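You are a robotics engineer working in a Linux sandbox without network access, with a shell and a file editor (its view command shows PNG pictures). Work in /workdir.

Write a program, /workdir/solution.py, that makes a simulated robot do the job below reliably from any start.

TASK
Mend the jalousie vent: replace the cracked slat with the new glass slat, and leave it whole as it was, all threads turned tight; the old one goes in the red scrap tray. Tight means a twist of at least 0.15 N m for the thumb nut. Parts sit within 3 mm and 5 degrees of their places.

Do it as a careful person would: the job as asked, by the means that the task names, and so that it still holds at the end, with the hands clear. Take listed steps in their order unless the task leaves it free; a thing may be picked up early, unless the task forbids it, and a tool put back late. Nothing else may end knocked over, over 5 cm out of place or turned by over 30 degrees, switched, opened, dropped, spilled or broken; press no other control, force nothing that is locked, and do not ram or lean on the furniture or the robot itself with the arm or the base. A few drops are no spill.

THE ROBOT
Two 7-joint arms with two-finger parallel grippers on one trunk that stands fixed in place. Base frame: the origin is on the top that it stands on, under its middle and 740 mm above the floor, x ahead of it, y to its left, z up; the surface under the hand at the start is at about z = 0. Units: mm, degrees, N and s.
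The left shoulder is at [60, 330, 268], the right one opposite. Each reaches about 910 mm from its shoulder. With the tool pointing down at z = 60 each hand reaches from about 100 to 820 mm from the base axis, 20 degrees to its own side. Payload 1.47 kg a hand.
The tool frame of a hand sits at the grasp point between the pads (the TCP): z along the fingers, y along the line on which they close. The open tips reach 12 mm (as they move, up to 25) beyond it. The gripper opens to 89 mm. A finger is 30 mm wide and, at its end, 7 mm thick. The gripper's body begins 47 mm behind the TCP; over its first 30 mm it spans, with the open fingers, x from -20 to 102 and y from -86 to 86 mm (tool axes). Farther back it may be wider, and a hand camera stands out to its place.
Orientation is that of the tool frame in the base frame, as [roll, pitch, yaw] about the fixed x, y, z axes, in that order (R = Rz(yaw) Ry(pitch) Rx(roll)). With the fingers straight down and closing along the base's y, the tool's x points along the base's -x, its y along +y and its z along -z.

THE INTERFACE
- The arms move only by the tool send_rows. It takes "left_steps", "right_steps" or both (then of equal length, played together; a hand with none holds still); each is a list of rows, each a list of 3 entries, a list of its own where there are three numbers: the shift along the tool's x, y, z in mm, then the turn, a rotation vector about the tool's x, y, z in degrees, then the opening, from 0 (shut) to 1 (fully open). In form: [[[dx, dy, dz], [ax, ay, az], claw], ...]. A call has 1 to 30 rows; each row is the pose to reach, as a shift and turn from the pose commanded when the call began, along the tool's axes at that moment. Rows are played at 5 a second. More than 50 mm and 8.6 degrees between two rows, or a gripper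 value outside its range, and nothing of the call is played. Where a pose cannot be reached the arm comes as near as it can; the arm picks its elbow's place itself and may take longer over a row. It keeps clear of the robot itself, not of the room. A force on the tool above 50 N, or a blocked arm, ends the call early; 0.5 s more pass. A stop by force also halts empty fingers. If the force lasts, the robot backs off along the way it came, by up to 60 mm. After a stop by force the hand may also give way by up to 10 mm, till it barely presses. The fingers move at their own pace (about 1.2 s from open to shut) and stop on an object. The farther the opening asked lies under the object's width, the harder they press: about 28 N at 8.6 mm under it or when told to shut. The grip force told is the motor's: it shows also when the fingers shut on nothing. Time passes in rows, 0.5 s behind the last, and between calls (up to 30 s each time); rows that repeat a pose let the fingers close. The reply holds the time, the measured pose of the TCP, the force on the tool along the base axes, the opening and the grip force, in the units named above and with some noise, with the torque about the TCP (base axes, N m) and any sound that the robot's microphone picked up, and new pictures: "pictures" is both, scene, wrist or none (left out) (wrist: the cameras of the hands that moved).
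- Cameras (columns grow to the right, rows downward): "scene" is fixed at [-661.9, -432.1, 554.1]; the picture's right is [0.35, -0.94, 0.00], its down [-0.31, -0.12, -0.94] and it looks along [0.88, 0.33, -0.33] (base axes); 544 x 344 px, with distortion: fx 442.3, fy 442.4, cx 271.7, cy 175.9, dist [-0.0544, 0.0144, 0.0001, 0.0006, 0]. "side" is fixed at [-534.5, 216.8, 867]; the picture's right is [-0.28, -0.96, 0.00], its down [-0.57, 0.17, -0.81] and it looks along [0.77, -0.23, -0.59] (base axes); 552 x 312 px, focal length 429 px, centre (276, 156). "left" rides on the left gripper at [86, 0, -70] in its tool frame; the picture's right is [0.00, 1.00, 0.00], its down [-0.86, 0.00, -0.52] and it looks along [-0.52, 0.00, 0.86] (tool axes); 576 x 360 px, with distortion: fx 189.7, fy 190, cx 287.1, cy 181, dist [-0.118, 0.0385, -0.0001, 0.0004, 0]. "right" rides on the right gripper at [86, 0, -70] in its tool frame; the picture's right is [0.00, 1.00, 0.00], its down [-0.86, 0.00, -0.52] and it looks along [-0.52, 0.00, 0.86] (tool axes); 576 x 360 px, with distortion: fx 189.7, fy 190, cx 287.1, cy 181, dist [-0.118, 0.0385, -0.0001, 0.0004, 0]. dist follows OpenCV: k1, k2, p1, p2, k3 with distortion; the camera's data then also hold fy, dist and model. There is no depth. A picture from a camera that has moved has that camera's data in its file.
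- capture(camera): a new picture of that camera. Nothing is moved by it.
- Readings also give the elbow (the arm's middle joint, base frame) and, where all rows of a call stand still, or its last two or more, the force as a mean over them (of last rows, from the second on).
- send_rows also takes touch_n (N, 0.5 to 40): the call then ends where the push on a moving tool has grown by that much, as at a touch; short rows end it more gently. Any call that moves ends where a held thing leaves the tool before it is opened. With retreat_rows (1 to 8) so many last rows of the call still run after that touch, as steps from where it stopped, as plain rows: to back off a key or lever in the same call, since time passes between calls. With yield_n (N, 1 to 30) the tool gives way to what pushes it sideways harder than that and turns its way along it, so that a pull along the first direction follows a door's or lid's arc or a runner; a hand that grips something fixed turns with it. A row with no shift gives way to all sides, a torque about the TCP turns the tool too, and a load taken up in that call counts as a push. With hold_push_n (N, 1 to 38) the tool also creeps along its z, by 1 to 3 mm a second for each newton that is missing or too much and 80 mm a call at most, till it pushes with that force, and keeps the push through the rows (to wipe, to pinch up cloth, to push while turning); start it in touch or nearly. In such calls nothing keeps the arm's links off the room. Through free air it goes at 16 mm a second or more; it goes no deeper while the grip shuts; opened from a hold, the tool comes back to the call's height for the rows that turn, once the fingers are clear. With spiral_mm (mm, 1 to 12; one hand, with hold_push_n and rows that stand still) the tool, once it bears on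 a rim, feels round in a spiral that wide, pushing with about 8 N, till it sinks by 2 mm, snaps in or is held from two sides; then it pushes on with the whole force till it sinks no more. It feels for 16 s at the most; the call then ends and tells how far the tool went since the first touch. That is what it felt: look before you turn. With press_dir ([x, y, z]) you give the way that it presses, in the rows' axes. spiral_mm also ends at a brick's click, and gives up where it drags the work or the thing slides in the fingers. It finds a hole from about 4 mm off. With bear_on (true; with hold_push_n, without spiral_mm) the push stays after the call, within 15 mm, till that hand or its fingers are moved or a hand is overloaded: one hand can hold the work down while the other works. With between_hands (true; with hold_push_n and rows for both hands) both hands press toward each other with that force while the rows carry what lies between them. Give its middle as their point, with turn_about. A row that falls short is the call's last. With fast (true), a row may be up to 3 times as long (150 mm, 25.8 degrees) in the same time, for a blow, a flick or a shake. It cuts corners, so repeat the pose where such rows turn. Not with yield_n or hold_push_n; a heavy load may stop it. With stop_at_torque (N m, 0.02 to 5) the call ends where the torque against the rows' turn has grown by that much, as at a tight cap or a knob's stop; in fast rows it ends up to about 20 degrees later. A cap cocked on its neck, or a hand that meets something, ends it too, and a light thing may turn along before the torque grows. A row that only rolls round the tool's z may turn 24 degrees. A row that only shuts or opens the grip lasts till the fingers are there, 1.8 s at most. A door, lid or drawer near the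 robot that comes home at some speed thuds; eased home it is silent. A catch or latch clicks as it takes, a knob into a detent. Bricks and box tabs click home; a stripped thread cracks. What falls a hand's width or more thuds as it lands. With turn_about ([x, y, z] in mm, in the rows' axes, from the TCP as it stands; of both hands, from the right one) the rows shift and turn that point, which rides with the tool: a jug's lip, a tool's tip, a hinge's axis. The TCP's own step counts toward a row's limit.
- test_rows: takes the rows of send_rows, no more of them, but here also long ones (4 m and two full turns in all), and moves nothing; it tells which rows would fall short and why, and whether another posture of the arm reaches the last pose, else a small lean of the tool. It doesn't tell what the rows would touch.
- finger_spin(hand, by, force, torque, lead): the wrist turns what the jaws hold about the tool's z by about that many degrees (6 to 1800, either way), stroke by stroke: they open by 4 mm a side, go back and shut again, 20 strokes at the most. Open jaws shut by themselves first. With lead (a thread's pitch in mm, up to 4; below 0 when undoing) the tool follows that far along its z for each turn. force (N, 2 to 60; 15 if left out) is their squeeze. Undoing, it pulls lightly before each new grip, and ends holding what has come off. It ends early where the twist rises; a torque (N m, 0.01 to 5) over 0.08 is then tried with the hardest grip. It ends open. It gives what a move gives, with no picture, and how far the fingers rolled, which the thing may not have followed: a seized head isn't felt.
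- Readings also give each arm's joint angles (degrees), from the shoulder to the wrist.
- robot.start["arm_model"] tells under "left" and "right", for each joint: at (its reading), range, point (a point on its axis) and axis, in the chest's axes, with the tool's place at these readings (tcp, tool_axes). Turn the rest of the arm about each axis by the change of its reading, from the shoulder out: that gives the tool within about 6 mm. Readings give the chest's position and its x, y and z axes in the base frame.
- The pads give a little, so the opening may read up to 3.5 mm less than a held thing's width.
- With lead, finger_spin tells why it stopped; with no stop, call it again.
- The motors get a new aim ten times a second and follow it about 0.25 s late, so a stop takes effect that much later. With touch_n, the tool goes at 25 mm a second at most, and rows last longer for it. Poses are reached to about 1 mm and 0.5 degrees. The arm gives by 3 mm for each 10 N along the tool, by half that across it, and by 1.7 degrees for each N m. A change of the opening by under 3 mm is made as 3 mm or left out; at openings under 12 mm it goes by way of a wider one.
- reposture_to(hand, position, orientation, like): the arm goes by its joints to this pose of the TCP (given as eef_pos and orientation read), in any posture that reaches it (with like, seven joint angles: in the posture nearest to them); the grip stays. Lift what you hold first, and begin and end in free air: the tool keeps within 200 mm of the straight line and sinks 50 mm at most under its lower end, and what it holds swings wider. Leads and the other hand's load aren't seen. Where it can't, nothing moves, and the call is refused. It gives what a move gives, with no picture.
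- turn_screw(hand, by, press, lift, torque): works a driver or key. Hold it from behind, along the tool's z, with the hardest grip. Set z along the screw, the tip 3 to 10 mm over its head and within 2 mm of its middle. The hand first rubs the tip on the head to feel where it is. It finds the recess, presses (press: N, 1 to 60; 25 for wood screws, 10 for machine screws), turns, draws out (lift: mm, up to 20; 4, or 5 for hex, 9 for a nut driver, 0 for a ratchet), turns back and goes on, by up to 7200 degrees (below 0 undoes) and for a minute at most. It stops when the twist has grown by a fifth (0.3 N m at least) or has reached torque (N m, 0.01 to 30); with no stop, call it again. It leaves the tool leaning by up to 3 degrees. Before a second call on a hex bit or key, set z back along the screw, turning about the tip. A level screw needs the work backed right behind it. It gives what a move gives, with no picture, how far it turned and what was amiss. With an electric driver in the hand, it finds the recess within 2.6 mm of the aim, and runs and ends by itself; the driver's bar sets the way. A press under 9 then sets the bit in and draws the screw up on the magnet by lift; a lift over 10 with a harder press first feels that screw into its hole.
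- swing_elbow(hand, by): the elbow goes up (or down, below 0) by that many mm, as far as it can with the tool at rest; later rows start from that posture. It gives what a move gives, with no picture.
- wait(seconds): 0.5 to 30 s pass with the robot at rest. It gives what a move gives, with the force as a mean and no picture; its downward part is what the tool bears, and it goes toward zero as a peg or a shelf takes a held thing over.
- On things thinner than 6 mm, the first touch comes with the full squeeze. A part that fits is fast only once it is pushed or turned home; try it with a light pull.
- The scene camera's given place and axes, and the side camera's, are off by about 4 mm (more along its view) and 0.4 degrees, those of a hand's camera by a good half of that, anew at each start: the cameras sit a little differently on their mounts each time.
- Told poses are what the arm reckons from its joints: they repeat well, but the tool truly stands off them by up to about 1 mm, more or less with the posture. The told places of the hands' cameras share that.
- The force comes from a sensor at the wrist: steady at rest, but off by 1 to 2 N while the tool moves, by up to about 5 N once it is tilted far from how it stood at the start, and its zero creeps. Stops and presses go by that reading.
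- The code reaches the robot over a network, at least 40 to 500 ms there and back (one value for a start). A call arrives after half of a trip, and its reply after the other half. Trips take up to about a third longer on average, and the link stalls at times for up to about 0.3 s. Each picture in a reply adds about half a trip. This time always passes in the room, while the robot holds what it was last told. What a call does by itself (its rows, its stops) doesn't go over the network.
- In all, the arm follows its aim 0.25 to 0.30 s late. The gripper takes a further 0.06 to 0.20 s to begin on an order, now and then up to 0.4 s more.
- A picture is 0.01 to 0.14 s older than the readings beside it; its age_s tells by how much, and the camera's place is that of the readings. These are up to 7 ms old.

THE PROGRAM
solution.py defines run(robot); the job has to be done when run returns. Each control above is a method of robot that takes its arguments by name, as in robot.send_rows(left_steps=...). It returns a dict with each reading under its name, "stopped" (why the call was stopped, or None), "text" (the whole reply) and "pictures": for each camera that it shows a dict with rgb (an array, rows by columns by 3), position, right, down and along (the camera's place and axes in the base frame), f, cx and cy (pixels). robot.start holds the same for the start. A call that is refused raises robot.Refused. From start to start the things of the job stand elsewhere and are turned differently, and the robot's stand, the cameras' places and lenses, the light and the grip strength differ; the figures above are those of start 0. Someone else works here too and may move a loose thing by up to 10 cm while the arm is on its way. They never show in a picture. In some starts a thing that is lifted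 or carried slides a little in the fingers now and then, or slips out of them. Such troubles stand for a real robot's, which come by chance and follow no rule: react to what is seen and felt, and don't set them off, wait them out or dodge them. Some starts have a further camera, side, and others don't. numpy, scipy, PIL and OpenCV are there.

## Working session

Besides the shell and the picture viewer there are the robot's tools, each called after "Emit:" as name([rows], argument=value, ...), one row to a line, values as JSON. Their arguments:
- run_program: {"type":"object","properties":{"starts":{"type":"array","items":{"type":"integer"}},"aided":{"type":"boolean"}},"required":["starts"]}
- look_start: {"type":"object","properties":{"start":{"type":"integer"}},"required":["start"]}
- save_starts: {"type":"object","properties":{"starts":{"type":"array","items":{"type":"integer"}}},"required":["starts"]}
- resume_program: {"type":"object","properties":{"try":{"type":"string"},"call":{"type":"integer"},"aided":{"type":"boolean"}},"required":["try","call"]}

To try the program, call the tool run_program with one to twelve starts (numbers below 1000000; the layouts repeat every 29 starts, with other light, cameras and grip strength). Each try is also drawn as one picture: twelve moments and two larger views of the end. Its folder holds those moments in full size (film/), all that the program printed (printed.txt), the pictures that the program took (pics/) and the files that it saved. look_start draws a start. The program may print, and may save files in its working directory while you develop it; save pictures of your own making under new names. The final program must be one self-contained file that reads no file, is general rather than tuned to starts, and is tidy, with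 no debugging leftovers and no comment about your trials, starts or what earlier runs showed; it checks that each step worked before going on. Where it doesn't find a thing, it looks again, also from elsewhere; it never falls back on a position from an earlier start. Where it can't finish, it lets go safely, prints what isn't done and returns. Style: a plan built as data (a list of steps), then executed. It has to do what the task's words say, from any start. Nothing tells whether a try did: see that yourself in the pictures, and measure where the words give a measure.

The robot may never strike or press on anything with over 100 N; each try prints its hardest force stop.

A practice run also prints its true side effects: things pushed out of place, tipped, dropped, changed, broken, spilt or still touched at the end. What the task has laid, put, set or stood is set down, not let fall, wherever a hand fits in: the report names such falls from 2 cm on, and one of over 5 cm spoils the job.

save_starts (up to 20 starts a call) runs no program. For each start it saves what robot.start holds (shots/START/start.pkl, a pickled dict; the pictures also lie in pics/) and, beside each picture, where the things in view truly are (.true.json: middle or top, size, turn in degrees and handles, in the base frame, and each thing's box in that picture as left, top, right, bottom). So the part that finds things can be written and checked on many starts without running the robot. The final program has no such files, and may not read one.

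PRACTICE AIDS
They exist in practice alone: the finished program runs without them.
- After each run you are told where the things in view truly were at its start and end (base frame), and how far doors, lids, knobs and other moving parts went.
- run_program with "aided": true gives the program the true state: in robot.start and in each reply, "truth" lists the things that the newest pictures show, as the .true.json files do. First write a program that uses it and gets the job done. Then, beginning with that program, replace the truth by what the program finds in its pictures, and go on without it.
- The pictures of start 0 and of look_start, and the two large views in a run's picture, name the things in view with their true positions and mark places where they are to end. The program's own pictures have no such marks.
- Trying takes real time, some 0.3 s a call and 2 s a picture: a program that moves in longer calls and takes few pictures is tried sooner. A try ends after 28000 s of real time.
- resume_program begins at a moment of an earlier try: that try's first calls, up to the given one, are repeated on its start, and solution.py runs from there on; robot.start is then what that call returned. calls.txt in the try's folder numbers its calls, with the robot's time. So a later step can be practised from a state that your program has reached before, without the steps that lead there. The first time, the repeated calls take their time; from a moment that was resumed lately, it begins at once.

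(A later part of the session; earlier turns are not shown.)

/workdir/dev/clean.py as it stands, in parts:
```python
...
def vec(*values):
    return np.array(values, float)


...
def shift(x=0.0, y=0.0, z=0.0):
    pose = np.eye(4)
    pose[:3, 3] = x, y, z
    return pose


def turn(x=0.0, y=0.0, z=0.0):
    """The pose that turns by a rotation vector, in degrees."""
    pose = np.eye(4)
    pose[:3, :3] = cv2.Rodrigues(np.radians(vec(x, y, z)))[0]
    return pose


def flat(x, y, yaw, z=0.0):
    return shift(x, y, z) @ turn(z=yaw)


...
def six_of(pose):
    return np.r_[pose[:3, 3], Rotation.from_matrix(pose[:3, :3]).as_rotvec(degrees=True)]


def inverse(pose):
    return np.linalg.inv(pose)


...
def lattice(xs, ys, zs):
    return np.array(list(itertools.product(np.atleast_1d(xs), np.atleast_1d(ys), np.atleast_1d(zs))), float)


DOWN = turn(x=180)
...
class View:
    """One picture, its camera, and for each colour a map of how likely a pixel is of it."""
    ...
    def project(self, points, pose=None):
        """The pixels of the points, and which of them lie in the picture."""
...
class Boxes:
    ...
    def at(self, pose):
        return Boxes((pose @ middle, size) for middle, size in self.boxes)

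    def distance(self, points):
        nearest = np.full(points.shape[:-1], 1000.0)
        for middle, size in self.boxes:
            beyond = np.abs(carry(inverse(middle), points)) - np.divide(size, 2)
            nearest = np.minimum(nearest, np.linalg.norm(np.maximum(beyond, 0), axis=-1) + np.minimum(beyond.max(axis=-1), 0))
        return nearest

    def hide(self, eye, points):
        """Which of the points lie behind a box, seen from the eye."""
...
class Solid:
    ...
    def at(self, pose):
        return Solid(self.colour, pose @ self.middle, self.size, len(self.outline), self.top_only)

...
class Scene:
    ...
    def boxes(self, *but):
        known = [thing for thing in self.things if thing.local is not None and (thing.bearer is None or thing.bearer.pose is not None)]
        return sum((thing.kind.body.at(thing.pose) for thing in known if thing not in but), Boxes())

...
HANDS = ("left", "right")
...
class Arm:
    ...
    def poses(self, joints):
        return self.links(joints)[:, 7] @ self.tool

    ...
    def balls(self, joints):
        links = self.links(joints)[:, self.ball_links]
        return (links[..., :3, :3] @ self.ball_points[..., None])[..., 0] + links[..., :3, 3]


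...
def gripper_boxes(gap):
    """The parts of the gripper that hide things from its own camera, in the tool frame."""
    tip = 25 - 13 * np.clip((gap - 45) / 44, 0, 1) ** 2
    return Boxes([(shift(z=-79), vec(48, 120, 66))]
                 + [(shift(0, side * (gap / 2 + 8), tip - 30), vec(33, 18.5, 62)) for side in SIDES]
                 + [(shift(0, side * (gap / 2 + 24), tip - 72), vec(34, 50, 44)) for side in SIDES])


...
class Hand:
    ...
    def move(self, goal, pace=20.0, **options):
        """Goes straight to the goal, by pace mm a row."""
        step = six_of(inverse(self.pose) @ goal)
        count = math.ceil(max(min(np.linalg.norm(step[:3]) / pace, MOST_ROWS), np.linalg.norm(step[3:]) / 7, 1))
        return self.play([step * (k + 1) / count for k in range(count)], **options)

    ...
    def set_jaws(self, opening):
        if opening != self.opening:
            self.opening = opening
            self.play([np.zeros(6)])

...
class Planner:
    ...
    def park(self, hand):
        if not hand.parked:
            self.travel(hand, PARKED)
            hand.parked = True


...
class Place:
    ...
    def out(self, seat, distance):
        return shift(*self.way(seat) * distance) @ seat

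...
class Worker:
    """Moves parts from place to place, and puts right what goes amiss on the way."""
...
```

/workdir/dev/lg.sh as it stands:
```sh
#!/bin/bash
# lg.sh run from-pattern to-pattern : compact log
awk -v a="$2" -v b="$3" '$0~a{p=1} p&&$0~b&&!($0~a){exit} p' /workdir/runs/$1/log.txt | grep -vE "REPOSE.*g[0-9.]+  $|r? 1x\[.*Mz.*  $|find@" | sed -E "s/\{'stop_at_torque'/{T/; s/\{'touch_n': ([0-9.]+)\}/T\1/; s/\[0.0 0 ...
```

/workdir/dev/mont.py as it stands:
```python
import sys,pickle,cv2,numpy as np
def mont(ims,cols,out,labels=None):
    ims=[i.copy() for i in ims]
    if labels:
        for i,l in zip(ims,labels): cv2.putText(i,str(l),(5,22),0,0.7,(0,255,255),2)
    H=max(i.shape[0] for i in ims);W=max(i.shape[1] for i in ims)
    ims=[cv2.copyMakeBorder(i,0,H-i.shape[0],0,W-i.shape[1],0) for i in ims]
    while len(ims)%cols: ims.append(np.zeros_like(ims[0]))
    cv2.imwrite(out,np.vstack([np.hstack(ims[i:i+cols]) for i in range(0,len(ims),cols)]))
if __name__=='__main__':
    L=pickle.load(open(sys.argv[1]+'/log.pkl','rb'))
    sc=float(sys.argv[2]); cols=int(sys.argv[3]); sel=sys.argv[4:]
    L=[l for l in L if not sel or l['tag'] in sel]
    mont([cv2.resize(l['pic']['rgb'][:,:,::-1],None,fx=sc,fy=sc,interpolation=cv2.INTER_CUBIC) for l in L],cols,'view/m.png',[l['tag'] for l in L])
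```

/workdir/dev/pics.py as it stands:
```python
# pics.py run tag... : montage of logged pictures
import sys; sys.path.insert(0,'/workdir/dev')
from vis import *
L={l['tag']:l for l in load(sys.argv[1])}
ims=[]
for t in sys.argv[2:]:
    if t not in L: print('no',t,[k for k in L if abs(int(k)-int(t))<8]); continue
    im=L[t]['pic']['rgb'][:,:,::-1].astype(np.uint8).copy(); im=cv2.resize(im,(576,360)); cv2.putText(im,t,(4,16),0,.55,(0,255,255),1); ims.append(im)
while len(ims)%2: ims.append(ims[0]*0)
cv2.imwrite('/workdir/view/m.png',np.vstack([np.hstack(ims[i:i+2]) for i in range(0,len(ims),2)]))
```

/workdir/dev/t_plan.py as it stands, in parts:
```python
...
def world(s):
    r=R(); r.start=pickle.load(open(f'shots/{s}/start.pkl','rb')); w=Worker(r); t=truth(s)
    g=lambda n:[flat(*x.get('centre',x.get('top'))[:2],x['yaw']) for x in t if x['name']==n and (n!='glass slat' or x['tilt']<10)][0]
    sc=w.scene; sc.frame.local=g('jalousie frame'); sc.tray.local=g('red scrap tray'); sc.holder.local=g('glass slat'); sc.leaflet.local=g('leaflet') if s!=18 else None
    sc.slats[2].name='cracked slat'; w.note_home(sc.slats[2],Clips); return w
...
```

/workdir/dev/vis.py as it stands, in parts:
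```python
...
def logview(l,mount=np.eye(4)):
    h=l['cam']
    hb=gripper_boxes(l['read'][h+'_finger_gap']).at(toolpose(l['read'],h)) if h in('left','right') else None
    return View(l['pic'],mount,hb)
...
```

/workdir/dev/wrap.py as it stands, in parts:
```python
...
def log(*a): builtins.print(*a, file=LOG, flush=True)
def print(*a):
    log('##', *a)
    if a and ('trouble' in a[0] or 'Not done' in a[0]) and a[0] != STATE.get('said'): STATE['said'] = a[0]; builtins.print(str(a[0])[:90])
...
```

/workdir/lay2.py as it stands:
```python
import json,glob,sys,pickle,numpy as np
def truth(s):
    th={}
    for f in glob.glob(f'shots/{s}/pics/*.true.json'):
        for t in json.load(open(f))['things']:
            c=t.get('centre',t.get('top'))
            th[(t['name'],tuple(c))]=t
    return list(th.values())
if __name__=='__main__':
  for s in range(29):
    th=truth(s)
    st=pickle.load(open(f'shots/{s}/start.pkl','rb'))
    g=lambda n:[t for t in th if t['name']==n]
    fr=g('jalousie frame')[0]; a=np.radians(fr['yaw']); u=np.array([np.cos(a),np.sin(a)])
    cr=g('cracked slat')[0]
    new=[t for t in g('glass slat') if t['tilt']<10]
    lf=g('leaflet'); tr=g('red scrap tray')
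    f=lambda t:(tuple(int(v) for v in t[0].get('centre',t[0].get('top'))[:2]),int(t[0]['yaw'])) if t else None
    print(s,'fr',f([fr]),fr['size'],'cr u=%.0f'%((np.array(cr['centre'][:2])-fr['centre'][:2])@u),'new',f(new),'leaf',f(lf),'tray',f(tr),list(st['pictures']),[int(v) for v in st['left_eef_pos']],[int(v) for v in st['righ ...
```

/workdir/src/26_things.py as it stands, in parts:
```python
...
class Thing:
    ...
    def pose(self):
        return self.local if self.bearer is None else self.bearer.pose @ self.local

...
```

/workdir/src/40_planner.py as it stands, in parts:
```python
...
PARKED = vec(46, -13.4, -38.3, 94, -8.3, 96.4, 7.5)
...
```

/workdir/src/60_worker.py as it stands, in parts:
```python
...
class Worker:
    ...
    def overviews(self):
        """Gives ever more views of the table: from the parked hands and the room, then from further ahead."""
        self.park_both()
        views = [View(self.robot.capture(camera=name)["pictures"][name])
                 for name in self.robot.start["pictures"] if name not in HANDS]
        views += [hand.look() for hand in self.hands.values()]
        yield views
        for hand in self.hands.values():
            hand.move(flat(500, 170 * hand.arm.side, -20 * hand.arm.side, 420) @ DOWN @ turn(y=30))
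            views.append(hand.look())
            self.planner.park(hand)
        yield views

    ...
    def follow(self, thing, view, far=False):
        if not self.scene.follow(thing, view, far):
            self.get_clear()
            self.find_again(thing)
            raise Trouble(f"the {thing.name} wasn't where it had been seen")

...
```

View /workdir/runs/015_start48/film.png

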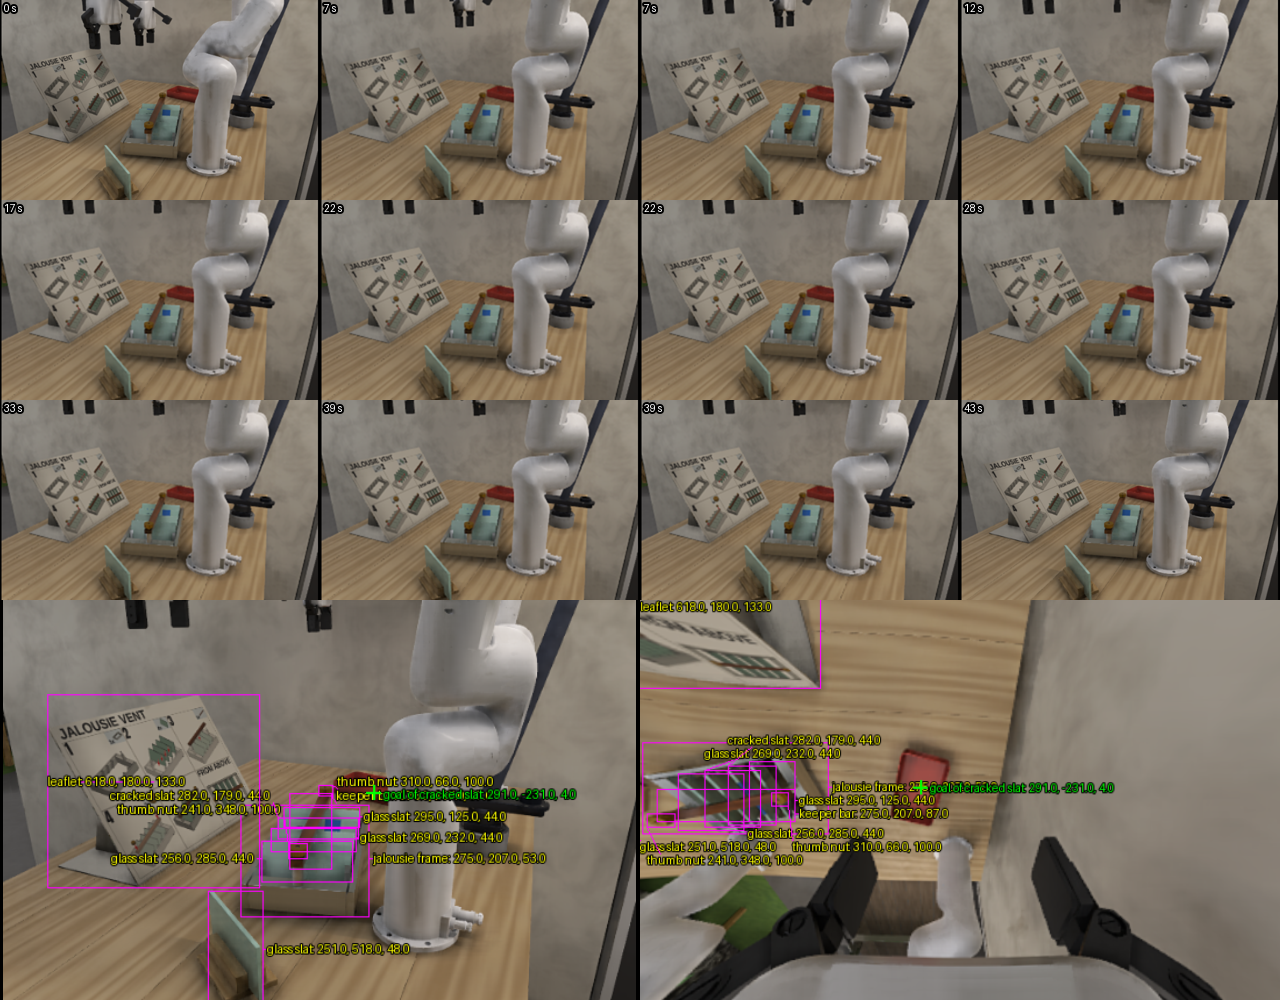

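```bash
cd /workdir && cat > /tmp/c.py <<'E'
import sys; sys.argv=['x']
exec(open('/workdir/dev/t_plan.py').read().split("if __name__")[0])
def load(r): return pickle.load(open(f'/workdir/runs/{r}/log.pkl','rb'))
def read(r,tag): return [l for l in load(r) if int(l['tag'])<=tag][-1]['read']
w=world(19); a=w.hands['right'].arm
b=a.balls(PARKED[None])[0]; print('park y',(b[:,1]-a.ball_radii)[5:20],'x',b[5:20,0])
r=read('015_start48',30) if load('015_start48') else None
# 30
w=world(1); a=w.hands['left'].arm; r=read('015_start30',166); q=vec(*r['left_joint angles']); P=a.poses(q[None])[0]; print(q)
L=w.scene.leaflet; B=L.kind.body.at(L.pose)
for k in range(5):
    G=shift(*(vec(861,118,82.7)-P[:3,3])*k/4)@P; q=a.follow(q[None],G,8)[0][0]; d=B.distance(a.balls(q[None])[0])-a.ball_radii; print(q,d[6:18])
import re
print([l[:110] for l in open('runs/015_start30/log.txt') if 'leaflet' in l][:2])
# 40
w=world(11); a=w.hands['right'].arm; o=w.hands['left'].arm; r=read('015_start40',40); q=vec(*r['right_joint angles']); ql=vec(*r['left_joint angles']); P=a.poses(q[None])[0]; print(q,P[:3,3],ql)
P[2,3]=122; ob=o.balls(ql[None])[0]
for sg in (-1,1):
  qq=q
  for k in range(0,97,12):
    qq=a.follow(qq[None],P@turn(z=sg*k),8)[0][0]; d=np.linalg.norm(a.balls(qq[None])[0][:,None]-ob,axis=2)-a.ball_radii[:,None]-o.ball_radii
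    if k%24==0 or k==84: print(sg*k,'%.0f'%d.min(),np.unravel_index(d.argmin(),d.shape),end='; ')
E
python3 /tmp/c.py 2>&1 | sed 's/np.int64//g' | cut -c1-330; sed -n '/^## undo the first/,/^47 /p' runs/015_start40/log.txt | grep -E "^[0-9]" | cut -c1-110 | sed -n '1,60p' | awk 'NR>6' | cut -c1-100 | head -24
```

```text
park y [-332. -346. -388. -413. -426. -508. -496. -435. -408. -400. -393. -409. -361. -376. -372.] x [  2.  -3.  19.  26.  54.  76. 124. 156. 213. 272. 331. 397. 416. 469. 470.]
[ 10.  56.  10.  70.  38.   7. -99.]
[ 10.  56.  10.  70.  38.   7. -99.] [184. 135. 117.  81.  86.  79.  89.  77.  65.  65.  41.  81.]
[   9.   58.   11.   69.   38.    6. -100.] [182. 131. 110.  73.  78.  69.  78.  67.  58.  59.  35.  74.]
[   9.   60.   13.   68.   38.    5. -102.] [179. 127. 103.  64.  70.  59.  67.  57.  52.  52.  29.  68.]
[   8.   61.   14.   67.   38.    4. -103.] [177. 122.  96.  54.  61.  49.  55.  48.  45.  46.  23.  61.]
[   8.   64.   15.   65.   38.    4. -104.] [175. 118.  89.  45.  53.  38.  44.  39.  39.  40.  17.  54.]
['   find@8 leaflet None\n', '   find@13 leaflet [555.4 238.6 0.0 3.6] s0.36 n557 err[4.4 2.6 0.6] tilt0\n']
[79. 33. -0. 89.  0. 59. 50.] [180. 269. 125.] [ 43. -13. -36.  94.  -8.  96.   7.]
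0 31 ((23), (3)); -24 26 ((23), (3)); -48 26 ((23), (3)); -72 32 ((23), (3)); -84 18 ((24), (3)); -96 2 ((24), (3)); 0 31 ((23), (3)); 24 26 ((26), (3)); 48 19 ((26), (3)); 72 21 ((26), (3)); 84 25 ((26), (3)); 96 31 ((26), (3)); 
25 t47 r REPOSE dq1 -> [178.5 267.9 170.0] F[0.2 -0.4 0.0] Mz0.01 g46.4  
27 t48 r 1x[0.8 -0.2 0.0] -> [179.0 268.6 170.1] F[0.0 -0.1 -0.3] Mz0.00 g46.4  
28 t51 r 12x[-0.3 0.3 44.6] {'touch_n': 6}-> [179.8 268.6 125.1] F[-0.2 -0.3 0.3] Mz0.01 g46.4  
30 t53 r 1x[-1.0 -0.2 -0.4] -> [178.6 268.3 125.4] F[0.3 -0.2 0.1] Mz0.01 g46.4  
31 t54 r 1x[0.1 0.1 -0.1] -> [178.5 268.4 126.2] F[0.2 0.0 0.2] Mz0.00 g46.4  
32 t54 r 1x[0.1 0.2 0.4] -> [178.6 268.3 126.0] F[0.3 -0.2 0.0] Mz0.00 g46.4  
33 t55 r 1x[0.1 0.1 0.2] -> [178.5 268.3 124.8] F[0.0 0.0 0.1] Mz0.01 g46.4  
34 t57 r 3x[0.3 0.2 4.3] {'touch_n': 5}-> [179.5 268.5 120.5] F[0.1 0.0 0.3] Mz0.01 g46.4  
35 t59 r 5x[0.0 0.0 -0.0][0 0 84] -> [179.0 268.0 120.9] F[0.2 0.0 0.0] Mz0.01 g38.3  
36 t61 r 8x[0.0 0.0 -0.5][0 0 -168] -> [179.1 269.3 121.2] F[-0.1 3.2 0.2] Mz-0.02 g26.7  ["right ha
37 t62 r 2x[0.0 0.0 -1.5] -> [179.1 269.3 121.2] F[0.4 3.7 -1.3] Mz-0.01 g26.7  
38 t63 r 7x[0.1 -0.0 -7.0] {'touch_n': 4}-> [178.3 267.8 121.3] F[-1.5 -1.2 0.1] Mz0.03 g26.7 STOP t
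39 t67 r 8x[0.2 -0.3 0.3][0 0 168] -> [180.1 268.1 121.0] F[-0.1 -0.2 0.0] Mz0.00 g37.7  ["right han
40 t70 r 8x[0.0 0.0 -0.5][0 0 -168] -> [176.3 266.3 121.2] F[-5.6 -6.5 4.2] Mz-0.01 g28.1  
41 t71 r 2x[0.0 0.0 -1.5] -> [176.3 266.3 121.2] F[-4.9 -3.9 0.4] Mz0.00 g28.1  
42 t72 r 7x[0.0 -0.0 -7.0] {'touch_n': 4}-> [176.3 266.3 121.2] F[-0.3 0.6 0.2] Mz0.02 g28.1 STOP th
43 t75 r 8x[-0.9 0.1 -0.3][0 0 168] -> [176.0 266.0 122.4] F[0.2 0.1 0.0] Mz0.01 g38.0  ["right hand
44 t78 r 8x[0.0 0.0 -0.5][0 0 -168] -> [176.3 267.2 122.7] F[2.3 3.8 0.0] Mz-0.02 g27.5  
45 t79 r 2x[0.0 0.0 -1.5] -> [176.0 266.9 122.7] F[2.2 3.8 -1.2] Mz0.00 g27.5  
46 t81 r 8x[0.4 0.1 -7.0] {'touch_n': 4}-> [175.1 265.7 122.7] F[-0.7 -1.5 0.4] Mz0.03 g27.5 STOP th
47 t84 r 8x[0.4 -0.0 0.6][0 0 168] -> [176.1 266.0 122.0] F[0.4 0.0 0.1] Mz0.00 g37.7 STOP the arm w
```

```bash
cd /workdir && grep -hE "^(36|39|43) " runs/015_start40/log.txt | sed 's/.*g[0-9.]* //' ; grep -h -oE "\[['\"].*['\"]\]$" runs/01[15]_*/log.txt | sed -E 's/[0-9]+(\.[0-9]+)?/N/g' | sort | uniq -c | sort -rn | head -12 | cut -c1-220; python3 dev/pics.py 015_start30 163 166 170 175; python3 - <<'E'
import cv2,glob,numpy as np
f=sorted(glob.glob('/workdir/runs/015_start30/film/*.png')); print([x.split('/')[-1] for x in f])
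E
```

```text
 ["right hand out of reach, approached as far as the arm can: row 6 (row 6: the arm would meet the robot's body; short by 0.0 mm and 23.0 degrees)"]
 ["right hand out of reach, approached as far as the arm can: row 8 (row 8: the arm would meet the robot's body; short by 0.0 mm and 4.0 degrees)"]
 ["right hand out of reach, approached as far as the arm can: row 8 (row 8: the arm would meet the robot's body; short by 0.0 mm and 10.0 degrees)"]
     30 ['the right forearm leant on something, up to N N']
     13 ["right hand out of reach, approached as far as the arm can: row N (row N: the arm would meet the robot's body; short by N mm and N degrees)"]
      5 ['the left forearm leant on something, up to N N']
      4 ['the right tool went since the first touch: [-N, -N, -N]']
      4 ['right hand out of reach, approached as far as the arm can: row N (row N: the arm would meet the other arm; short by N mm and N degrees)']
      3 ['the right tool went since the first touch: [-N, N, -N]']
      2 ['the left tool went since the first touch: [-N, N, -N]']
      1 ['the right tool went since the first touch: [N, N, -N]']
no 163 ['156', '166']
no 170 ['166', '171', '174']
no 175 ['171', '174', '182']
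['00_0s.png', '01_24s.png', '02_61s.png', '03_93s.png', '04_123s.png', '05_178s.png', '06_225s.png', '07_323s.png', '08_408s.png', '09_504s.png', '10_694s.png', '11_748s.png']
```

```bash
cd /workdir && cat > /tmp/c.py <<'E'
import sys; sys.argv=['x']
exec(open('/workdir/dev/t_plan.py').read().split("if __name__")[0])
xs,ys=np.arange(-300,1300,10),np.arange(-900,900,10); G=lattice(xs,ys,0); ims=[]
for s in range(29):
    st=pickle.load(open(f'shots/{s}/start.pkl','rb')); w=world(s)
    num=np.zeros((len(G),3)); den=np.zeros(len(G))
    for n,p in st['pictures'].items():
        v=View(p,hidden_by=gripper_boxes(89).at(w.hands[n].pose) if n in HANDS else None)
        px,seen=v.project(G); seen[seen]=~(v.hidden_by+w.scene.boxes()).hide(v.pose[:3,3],G[seen]+(0,0,1))
        c,r=np.rint(px[seen]).astype(int).T; wt=(v.maps['wood']+v.maps['oak']*.5+v.maps['yellow'])[r,c]**2+.03
        num[seen]+=v.rgb[r,c]*wt[:,None]; den[seen]+=wt
    im=(num/np.maximum(den,1e-3)[:,None]).reshape(len(xs),len(ys),3)[::-1,::-1,::-1].astype(np.uint8).copy()
    to=lambda p:(int(len(ys)-1-(p[1]+900)/10),int(len(xs)-1-(p[0]+300)/10))
    for y in(-330,330): cv2.circle(im,to((60,y)),6,(0,0,255),1)
    cv2.circle(im,to(w.scene.frame.pose[:2,3]),3,(255,0,0),-1); cv2.putText(im,str(s),(2,12),0,.45,(0,255,255),1); ims.append(im)
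ims.append(ims[0]*0)
cv2.imwrite('view/m.png',cv2.resize(np.vstack([np.hstack(ims[i:i+6]) for i in range(0,30,6)]),None,fx=1.25,fy=1.25))
E
python3 /tmp/c.py >/dev/null
```

```text
(no output)
```

View /workdir/view/m.png

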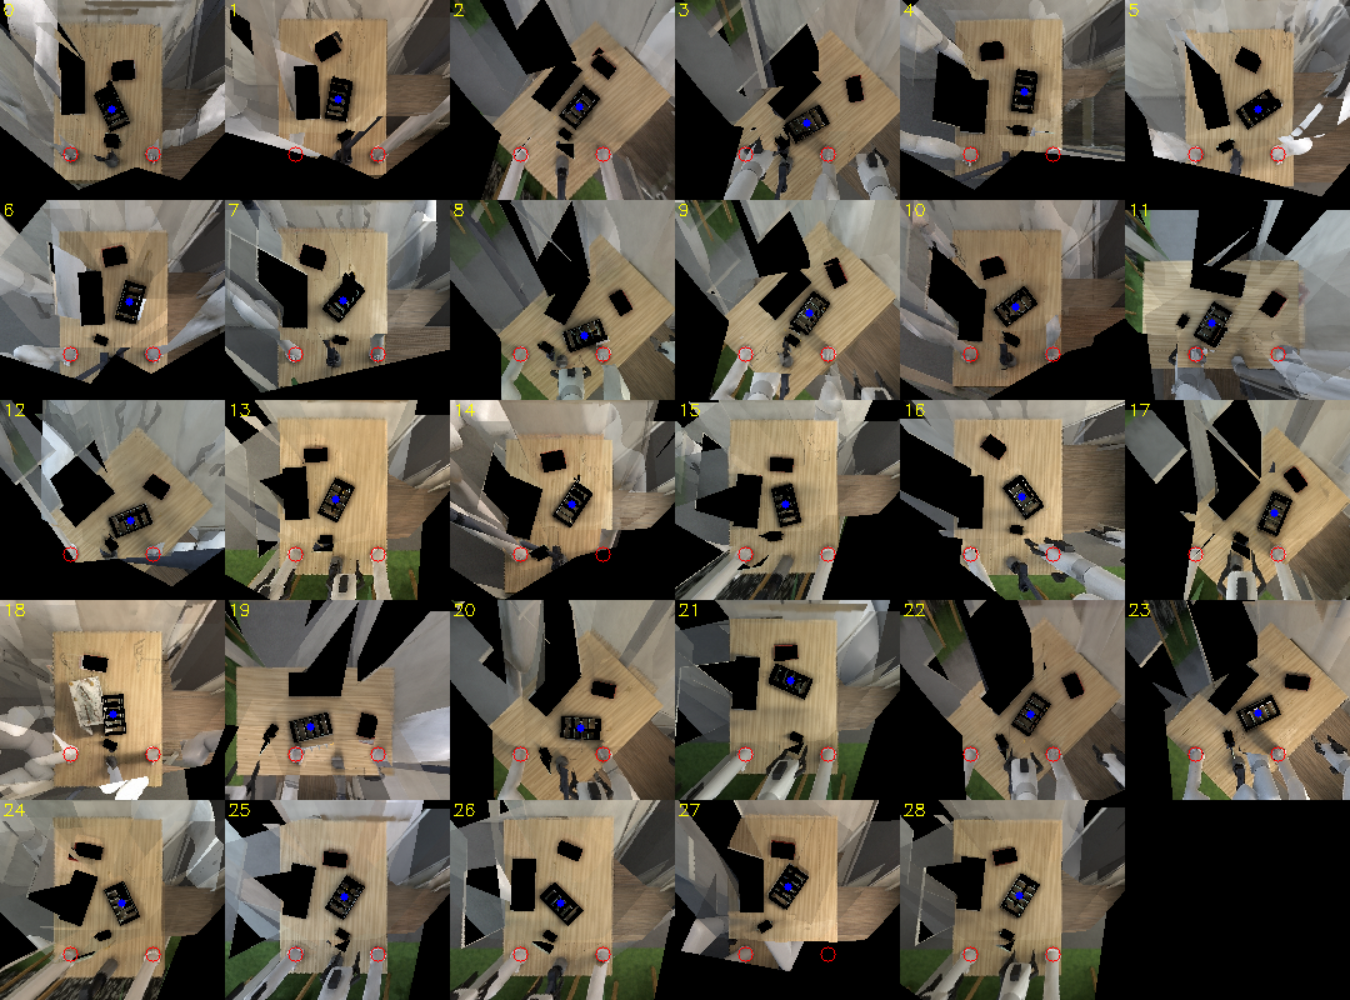

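```bash
cd /workdir; dev/lg.sh 015_start42 "^## fit the" "^##   trouble" | tail -15;  echo; dev/lg.sh 015_start50 "^## fit the" "^##   trouble: the new" | tail -22
```

```text
## fit the new slat
   fit@198 slat holder  d[-4.2 -2.4 -0.1 0.0 0.0 0.5] s0.68 n59 err[-0.3 -1.1 -0.4]
   fit@198 slat holder  d[-0.0 0.3 -0.0 0.0 0.0 0.0] s0.56 n50 err[-0.9 15.1 -0.3]
200 r 13x[0.0 -0.3 50.6] T6-> [178.6 84.8 95.8] F[-0.3 0.2 -0.4] g18.0  
   fit@201 slat holder  d[0.2 -0.9 -0.1 0.0 0.0 0.1] s0.41 n48 err[0.0 -2.0 -0.3]
203 r 3x[0.0 0.2 4.9] T5-> [178.6 84.0 90.0] F[-0.4 0.2 -0.3] g18.0  
205 r 15x[-0.0 0.0 -56.2] T7-> [179.4 83.5 146.9] F[-0.3 0.3 -2.1] g5.9  
   fit@208 vent  d[2.8 -0.3 0.5 0.0 0.0 -0.6] s0.56 n421 err[0.3 -1.8 -0.1]
   fit@208 vent  d[-0.0 0.0 0.5 0.0 0.0 0.0] s0.56 n420 err[0.3 -1.8 -0.1]
   jaws@208 new slat d[0.0 -0.0 0.0 0.0] s0.07 n5 err[2.6 -3.6 5.8 0.3] tilt31 own tilt31.1
210 r 12x[0.9 -0.0 44.9] T6-> [561.1 -32.6 120.5] F[-0.1 0.7 -2.0] g5.9  
   fit@211 vent  d[-0.4 -0.0 0.2 -0.0 0.1 0.0] s0.54 n371 err[-0.0 -1.7 -0.1]
   jaws@211 new slat d[0.0 -0.0 0.0 0.0 0.0 0.0] s0.14 n11 err[1.3 -3.6 5.8 -0.2] tilt31 own tilt31.1
216 r 16x[-0.5 -0.1 39.1] T6-> [542.4 -23.8 87.0] F[-0.9 -0.2 -0.4] g5.9  
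217 r 7x[0.4 0.3 9.6] T5-> [542.4 -23.9 86.9] F[-0.4 0.3 0.5] Mz0.15 g5.9 STOP touch 

##   trouble: the slat holder has moved
195 l 3x[22.9 -1.6 -0.4][0 -0 -1] -> [184.8 -98.8 146.5] F[0.2 -0.6 0.3] g18.0  
   fit@196 slat holder  d[-0.3 0.0 0.0 -0.0 -0.0 -0.3] s0.46 n54 err[-9.8 -20.9 -0.2]
   fit@196 slat holder  d[-0.0 0.9 -0.0 -0.0 0.0 -0.0] s0.63 n74 err[-0.7 -0.8 -0.1]
##   trouble: the slat holder has moved
197 l 3x[-23.0 -0.0 0.5] -> [194.5 -77.2 146.1] F[-0.3 -0.4 0.2] g18.0  
   fit@198 slat holder  d[0.4 -1.3 -0.0 0.0 0.0 -0.1] s0.58 n67 err[-0.6 0.6 -0.2]
   fit@198 slat holder  d[0.0 -0.0 -0.0 -0.0 0.0 0.0] s0.70 n55 err[-10.3 -21.0 -0.2]
##   trouble: the slat holder has moved
   fit@200 slat holder  d[-0.4 -0.0 -0.0 -0.0 -0.0 0.1] s0.49 n58 err[-9.9 -21.2 -0.1]
   fit@200 slat holder  d[0.0 -0.0 -0.0 -0.0 0.0 -0.0] s0.49 n58 err[-9.9 -21.2 -0.1]
202 l 13x[-0.2 -0.0 50.9] T6-> [185.0 -97.4 94.8] F[0.0 -0.4 0.0] g18.0  
   fit@203 slat holder  d[0.6 -0.0 -0.0 -0.0 0.0 0.0] s0.33 n38 err[-10.4 -20.9 -0.1]
208 l 3x[-0.3 -0.3 5.2] T5-> [185.4 -98.3 90.7] F[-0.1 -0.3 0.1] g18.0  
210 l 15x[-0.3 -0.3 -56.2] T7-> [184.8 -98.0 147.0] F[0.3 -0.5 -1.6] g6.0  
   fit@213 vent  d[-0.1 -0.1 0.2 -0.0 0.0 -0.1] s0.53 n414 err[-0.2 -0.8 0.2]
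   fit@213 vent  d[0.0 -0.0 0.2 -0.0 0.0 0.0] s0.53 n414 err[-0.2 -0.8 0.2]
   jaws@213 new slat d[-0.0 -0.0 -0.0 -0.0] s0.27 n22 err[21.2 -9.9 0.4 0.3] tilt31 own tilt30.9
215 l 12x[0.0 -0.7 44.4] T6-> [670.8 34.8 120.3] F[0.1 -0.6 -1.2] g6.0  
   fit@216 vent  d[-0.3 -0.1 0.4 -0.1 -0.0 0.0] s0.55 n375 err[-0.2 -1.2 0.2]
   jaws@216 new slat d[0.0 -0.0 0.0 -0.0 -0.0 -0.0] s0.25 n20 err[21.2 -10.6 0.2 -0.2] tilt31 own tilt30.8
221 l 16x[-0.5 0.1 39.3] T6-> [669.3 30.5 115.9] F[-0.2 -0.6 -0.6] g6.0 STOP touch 
```

```bash
cd /workdir && python3 - <<'E'
import sys; sys.path.insert(0,'/workdir/dev')
from vis import *
ims=[]
for r,t in (('015_start50','198'),('015_start50','216'),('015_start42','211'),('011_start2','185')):
    l=[l for l in load(r) if l['tag']==t][0]; im=l['pic']['rgb'][:,:,::-1].astype(np.uint8)
    ims.append(cv2.resize(im[:,188:388],None,fx=1.6,fy=1.6,interpolation=cv2.INTER_CUBIC))
cv2.imwrite('view/m.png',np.hstack(ims))
E
dev/lg.sh 015_start37 "^## take the keeper" "^## Not" | sed -n '9,34p' | cut -c1-130;  grep -B5 -A2 "isn't seen" runs/015_start32/log.txt | cut -c1-140
```

```text
137 l 13x[-0.9 0.2 51.7] T6-> [189.7 64.6 35.6] F[0.6 0.2 -0.3] g22.1  
138 l 11x[-0.6 -0.1 16.1] T3.0-> [190.3 65.3 27.7] F[0.6 0.9 0.6] g22.1 STOP touch 
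140 l 15x[0.9 0.1 -59.6] T7-> [189.9 65.2 87.8] F[0.8 0.0 0.0] g40.0  
   fit@141 keeper bar  d[-0.6 -0.4 0.0 0.0 -0.0 0.1] s0.27 n47 err[-0.0 0.1 0.0 0.1]
##   trouble: the keeper bar isn't seen in its place
   fit@142 keeper bar seat d[0.0 0.0 0.0 0.0] s0.00 n0 err[-20.4 -295.4 80.7 -30.0]
   fit@148 keeper bar  d[-0.0 -0.8 -0.0 0.0 -0.0 -0.2] s0.25 n36 err[-101.7 -122.6 -0.0 -0.2]
   fit@148 keeper bar  d[0.1 0.0 0.0 0.0 -0.0 0.0] s0.44 n44 err[1.2 -0.8 0.0 -0.2]
##   trouble: the keeper bar has moved
   fit@150 keeper bar  d[-1.0 1.2 0.1 -0.0 -0.0 -0.1] s0.37 n62 err[-0.3 -0.8 0.1 -0.3]
   fit@150 keeper bar  d[-0.0 -0.0 0.1 0.0 -0.0 0.0] s0.36 n50 err[51.2 60.0 0.1 -0.3]
152 r 14x[0.5 -0.4 54.8] T6-> [268.6 158.5 32.6] F[0.0 0.3 -0.1] g39.5  
   fit@153 keeper bar  d[0.2 0.1 0.0 0.0 -0.0 0.1] s0.27 n33 err[-0.2 -0.6 0.0 -0.2]
154 r 14x[0.3 0.2 -54.8] T7-> [268.8 158.3 88.1] F[0.0 0.3 0.2] g39.5  
##   trouble: the keeper bar wasn't where it had been seen
   fit@163 keeper bar  d[-0.4 -0.1 0.0 -0.0 -0.0 -1.0] s0.36 n61 err[-0.1 -0.4 0.0 -0.2]
   fit@163 keeper bar  d[-0.4 -0.0 0.1 -0.0 -0.0 0.0] s0.35 n59 err[7.4 8.4 0.1 -0.2]
165 r 14x[0.2 -0.8 55.4] T6-> [268.2 159.1 31.7] F[0.0 0.3 0.2] g39.5  
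   fit@166 keeper bar  d[-0.0 0.4 -0.0 -0.0 0.0 -0.1] s0.24 n29 err[-0.4 -0.2 -0.0 -0.3]
167 r 15x[0.1 -0.0 -56.3] T7-> [267.9 159.0 88.0] F[-0.1 0.2 0.0] g39.5  
##   trouble: the keeper bar wasn't where it had been seen
   fit@176 keeper bar  d[-0.5 -0.2 0.0 -0.0 -0.0 -0.9] s0.40 n68 err[-0.3 -0.6 0.0 -0.2]
   fit@176 keeper bar  d[-0.0 0.0 0.0 -0.0 -0.0 -0.0] s0.40 n68 err[-0.3 -0.6 0.0 -0.2]
178 r 14x[0.3 0.2 55.5] T6-> [269.2 159.1 31.8] F[-0.3 0.1 -0.2] g39.5  
   fit@179 keeper bar  d[0.1 -0.2 -0.0 -0.0 0.0 0.1] s0.28 n33 err[-0.2 -0.6 -0.0 -0.1]
180 r 15x[-0.0 -0.1 -56.2] T7-> [268.6 158.5 87.5] F[-0.2 0.3 0.1] g39.5  
109 t230 r 14x[0.8 -0.5 52.3] {'touch_n': 6}-> [476.5 -341.9 36.4] F[0.1 -0.1 -0.8] Mz0.00 g27.9  
110 t232 r 11x[0.2 0.8 15.5] {'touch_n': 3.0}-> [477.2 -342.6 29.0] F[0.2 -0.4 0.1] Mz-0.01 g27.9 STOP the force on the tool changed by as m
111 t233 r 1x[0.0 0.0 0.0] -> [477.2 -342.6 28.9] F[0.1 0.0 -0.2] Mz-0.01 g46.4  
112 t237 r 16x[-0.7 -0.1 -60.3] {'touch_n': 7}-> [477.0 -342.1 89.4] F[0.1 -0.2 -0.2] Mz0.00 g46.4  
   fit@113 second nut  d[0.9 -0.9 -0.0 0.0 0.0 0.1] s0.25 n18 err[-0.5 -0.3 -0.0 -0.9] tilt0 
##   trouble: the second nut isn't seen in its place
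   find@114 second nut [477.5 -343.6 0.0 10.5] s0.29 n19 err[-0.5 -0.6 0.0 -20.5] tilt0
   fit@114 second nut seat d[0.0 0.0 0.0 -0.0 0.0 -0.0] s0.00 n0 err[-58.3 -142.6 99.2 -38.0] tilt0 
```

View /workdir/view/m.png

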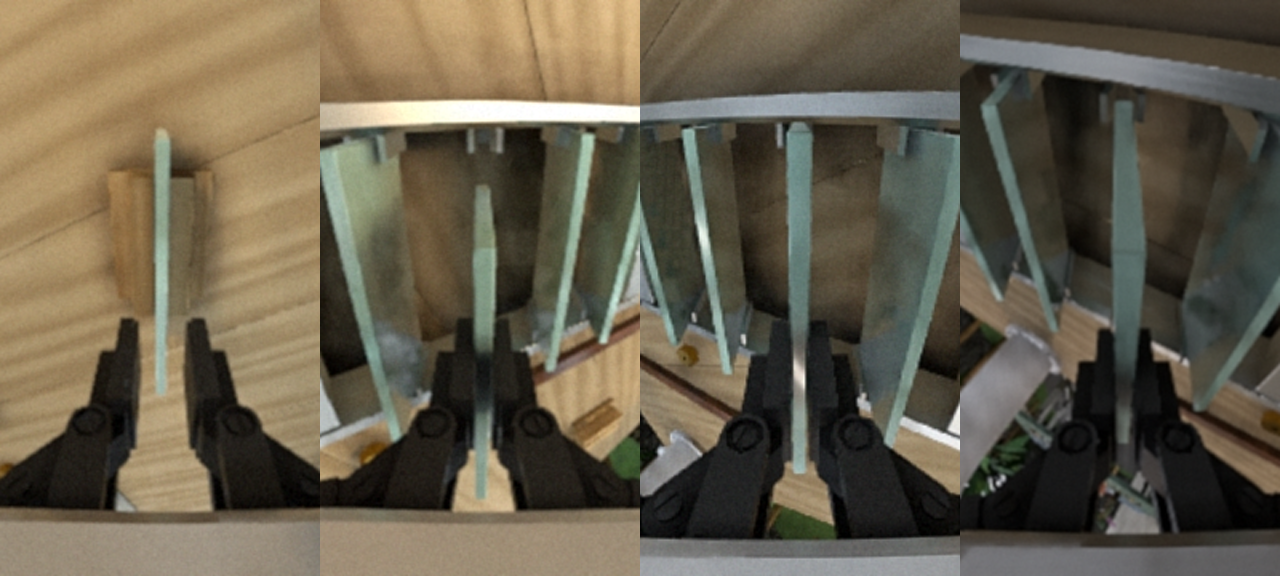

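```bash
cd /workdir && cat > dev/maps.py <<'E'
# maps.py run:tag:colour ... : picture with last fit, and colour map
import sys; sys.path.insert(0,'/workdir/dev')
from vis import *
rows=[]
for a in sys.argv[1:]:
    r,t,c=a.split(':'); l=[l for l in load(r) if l['tag']==t][0]; v=logview(l)
    im=v.rgb[:,:,::-1].astype(np.uint8); m=cv2.cvtColor((v.maps[c]*255).astype(np.uint8),cv2.COLOR_GRAY2BGR)
    rows.append(cv2.resize(np.vstack([im,m]),(432,540),interpolation=cv2.INTER_AREA))
cv2.imwrite('/workdir/view/m.png',np.hstack(rows))
E
python3 dev/maps.py 015_start37:141:brown 015_start37:153:brown 015_start32:113:yellow
```

```text
(no output)
```

View /workdir/view/m.png

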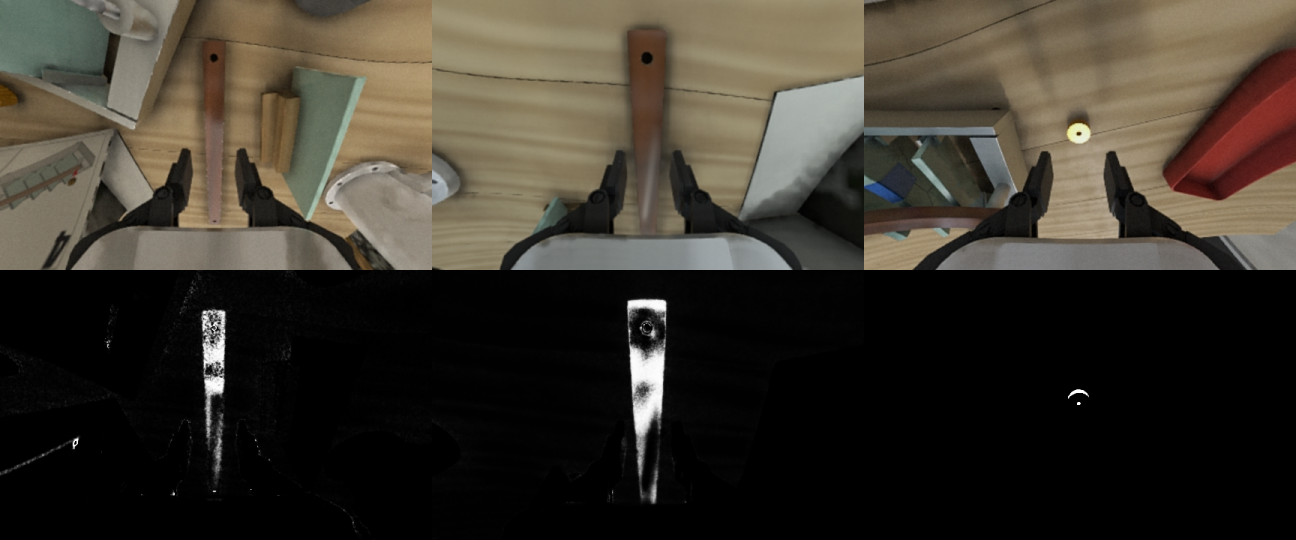

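```bash
cd /workdir
cp dev/clean.py solution.py && cat >> solution.py <<'E'
import re,pickle
def run(robot):
    w=Worker(robot); w.planner.park(w.hands['left']); h=w.hands['right']; o=w.hands['left']; h.set_jaws(46); out=[]
    def probe(P0,way,n,step):
        q,_=h.arm.follow(h.joints[None],P0,30); q=q[0]
        rows=[six_of(inverse(h.pose)@shift(*way*step*k)@P0) for k in range(n)]
        r=robot.test_rows(right_steps=[[x[:3].tolist(),x[3:].tolist(),46/89] for x in rows])
        out.append((P0,way,step,h.joints,o.joints,r)); return r
    h.move(flat(330,150,0,330)@DOWN)
    for z in (121,200):
      for yaw in range(0,360,30):
        P=flat(60+240*math.cos(-.48),330+240*math.sin(-.48),yaw,z)@DOWN
        r=probe(P,vec(-math.cos(-.48),-math.sin(-.48),0),30,5.5)
        if yaw==0 and z==121: print({k:str(v)[:420] for k,v in r.items()})
    h.move(flat(330,0,0,330)@DOWN)
    for z in (40,100):
      for yaw in range(0,360,30): probe(flat(290,0,yaw,z)@DOWN,vec(-1,0,0),30,8)
    pickle.dump(out,open('probe.pkl','wb'))
E
```

```text
(no output)
```

Emit:
run_program(starts=[11], aided=true)

```text
start 11: the program ran to its end; ended at 15 s after 52 calls; force stops 0; side effects: none; picture: runs/016_start11/film.png
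truly, at the start (base frame, mm): jalousie frame middle [302.0, 193.0, 53.0], turned -31.0 degrees; glass slat middle [233.0, 235.0, 44.0], turned -31.0 degrees; glass slat middle [280.0, 206.0, 44.0], turned -31.0 degrees; glass slat middle [326.0, 430.0, 48.0], turned -121.0 degrees; glass slat middle [374.0, 149.0, 44.0], turned -31.0 degrees; keeper bar middle [302.0, 193.0, 87.0], turned -31.0 degrees; thumb nut middle [178.0, 269.0, 100.0], turned -31.0 degrees; thumb nut middle [426.0, 117.0, 100.0], turned -31.0 degrees; cracked slat middle [327.0, 178.0, 44.0], turned -31.0 degrees; red scrap tray top [464.0, -277.0, 4.0], turned -125.0 degrees; slat holder middle [326.0, 430.0, 17.0], turned -121.0 degrees; leaflet middle [646.0, 151.0, 133.0], turned -102.0 degrees; scrap tray middle [464.0, -277.0, 18.0], turned -125.0 degrees
truly, at the end (base frame, mm): jalousie frame middle [302.0, 193.0, 53.0], turned -31.0 degrees; glass slat middle [233.0, 235.0, 44.0], turned -31.0 degrees; glass slat middle [280.0, 206.0, 44.0], turned -31.0 degrees; glass slat middle [326.0, 430.0, 48.0], turned -121.0 degrees; glass slat middle [374.0, 149.0, 44.0], turned -31.0 degrees; keeper bar middle [302.0, 193.0, 87.0], turned -31.0 degrees; thumb nut middle [178.0, 269.0, 100.0], turned -31.0 degrees; thumb nut middle [426.0, 117.0, 100.0], turned -31.0 degrees; cracked slat middle [327.0, 178.0, 44.0], turned -31.0 degrees; red scrap tray top [464.0, -277.0, 4.0], turned -125.0 degrees; leaflet middle [646.0, 151.0, 133.0], turned -102.0 degrees
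{'stopped': 'None', 'text': 'right hand would fall short: row 1, 2, 3, 4, 5, 6, 7, 8, 9, 10, 11, 12, 13, 14, 15, 16, 17, 18, 19, 20, 21, 22, 23, 24, 25, 26, 27, 28, 29, 30 (row 1: joint 7 at its end (1 is at the shoulder); short by 271.0 mm and 91.0 degrees; no clear posture reaches the last pose from here)', 'right hand would fall short': 'row 1, 2, 3, 4, 5, 6, 7, 8, 9, 10, 11, 12, 13, 14, 15, 16, 17, 18, 19, 20, 21, 22, 23, 24, 25, 26, 27, 28, 29, 30 (row 1: joint 7 at its end (1 is at the shoulder); short by 271.0 mm and 91.0 degrees; no clear posture reaches the last pose from here)', 'truth': "[{'name': 'jalousie frame', 'centre': [302.0, 193.0, 53.0], 'size': [320.0, 180.0, 106.0], 'yaw': -31.0, 'tilt': 0, 'foot_top_z': [0.0, 107.0]}, {'name': 'glass slat', 'centre': [233.0, 235.0, 44.0], 'size': [6.0, 150.0, 75.0], 'yaw': -31.0, 'tilt': 31, 'foot_top_z': [11.0, 78.0]}, {'name': 'glass slat', 'centre': [280.0, 206.0, 44.0], 'size': [6.0, 150.0, 75.0], 'yaw': -31.0, 'tilt': 31, 'foot_top_z': [11.0, 78.0]},", 'pictures': '{}'}
```

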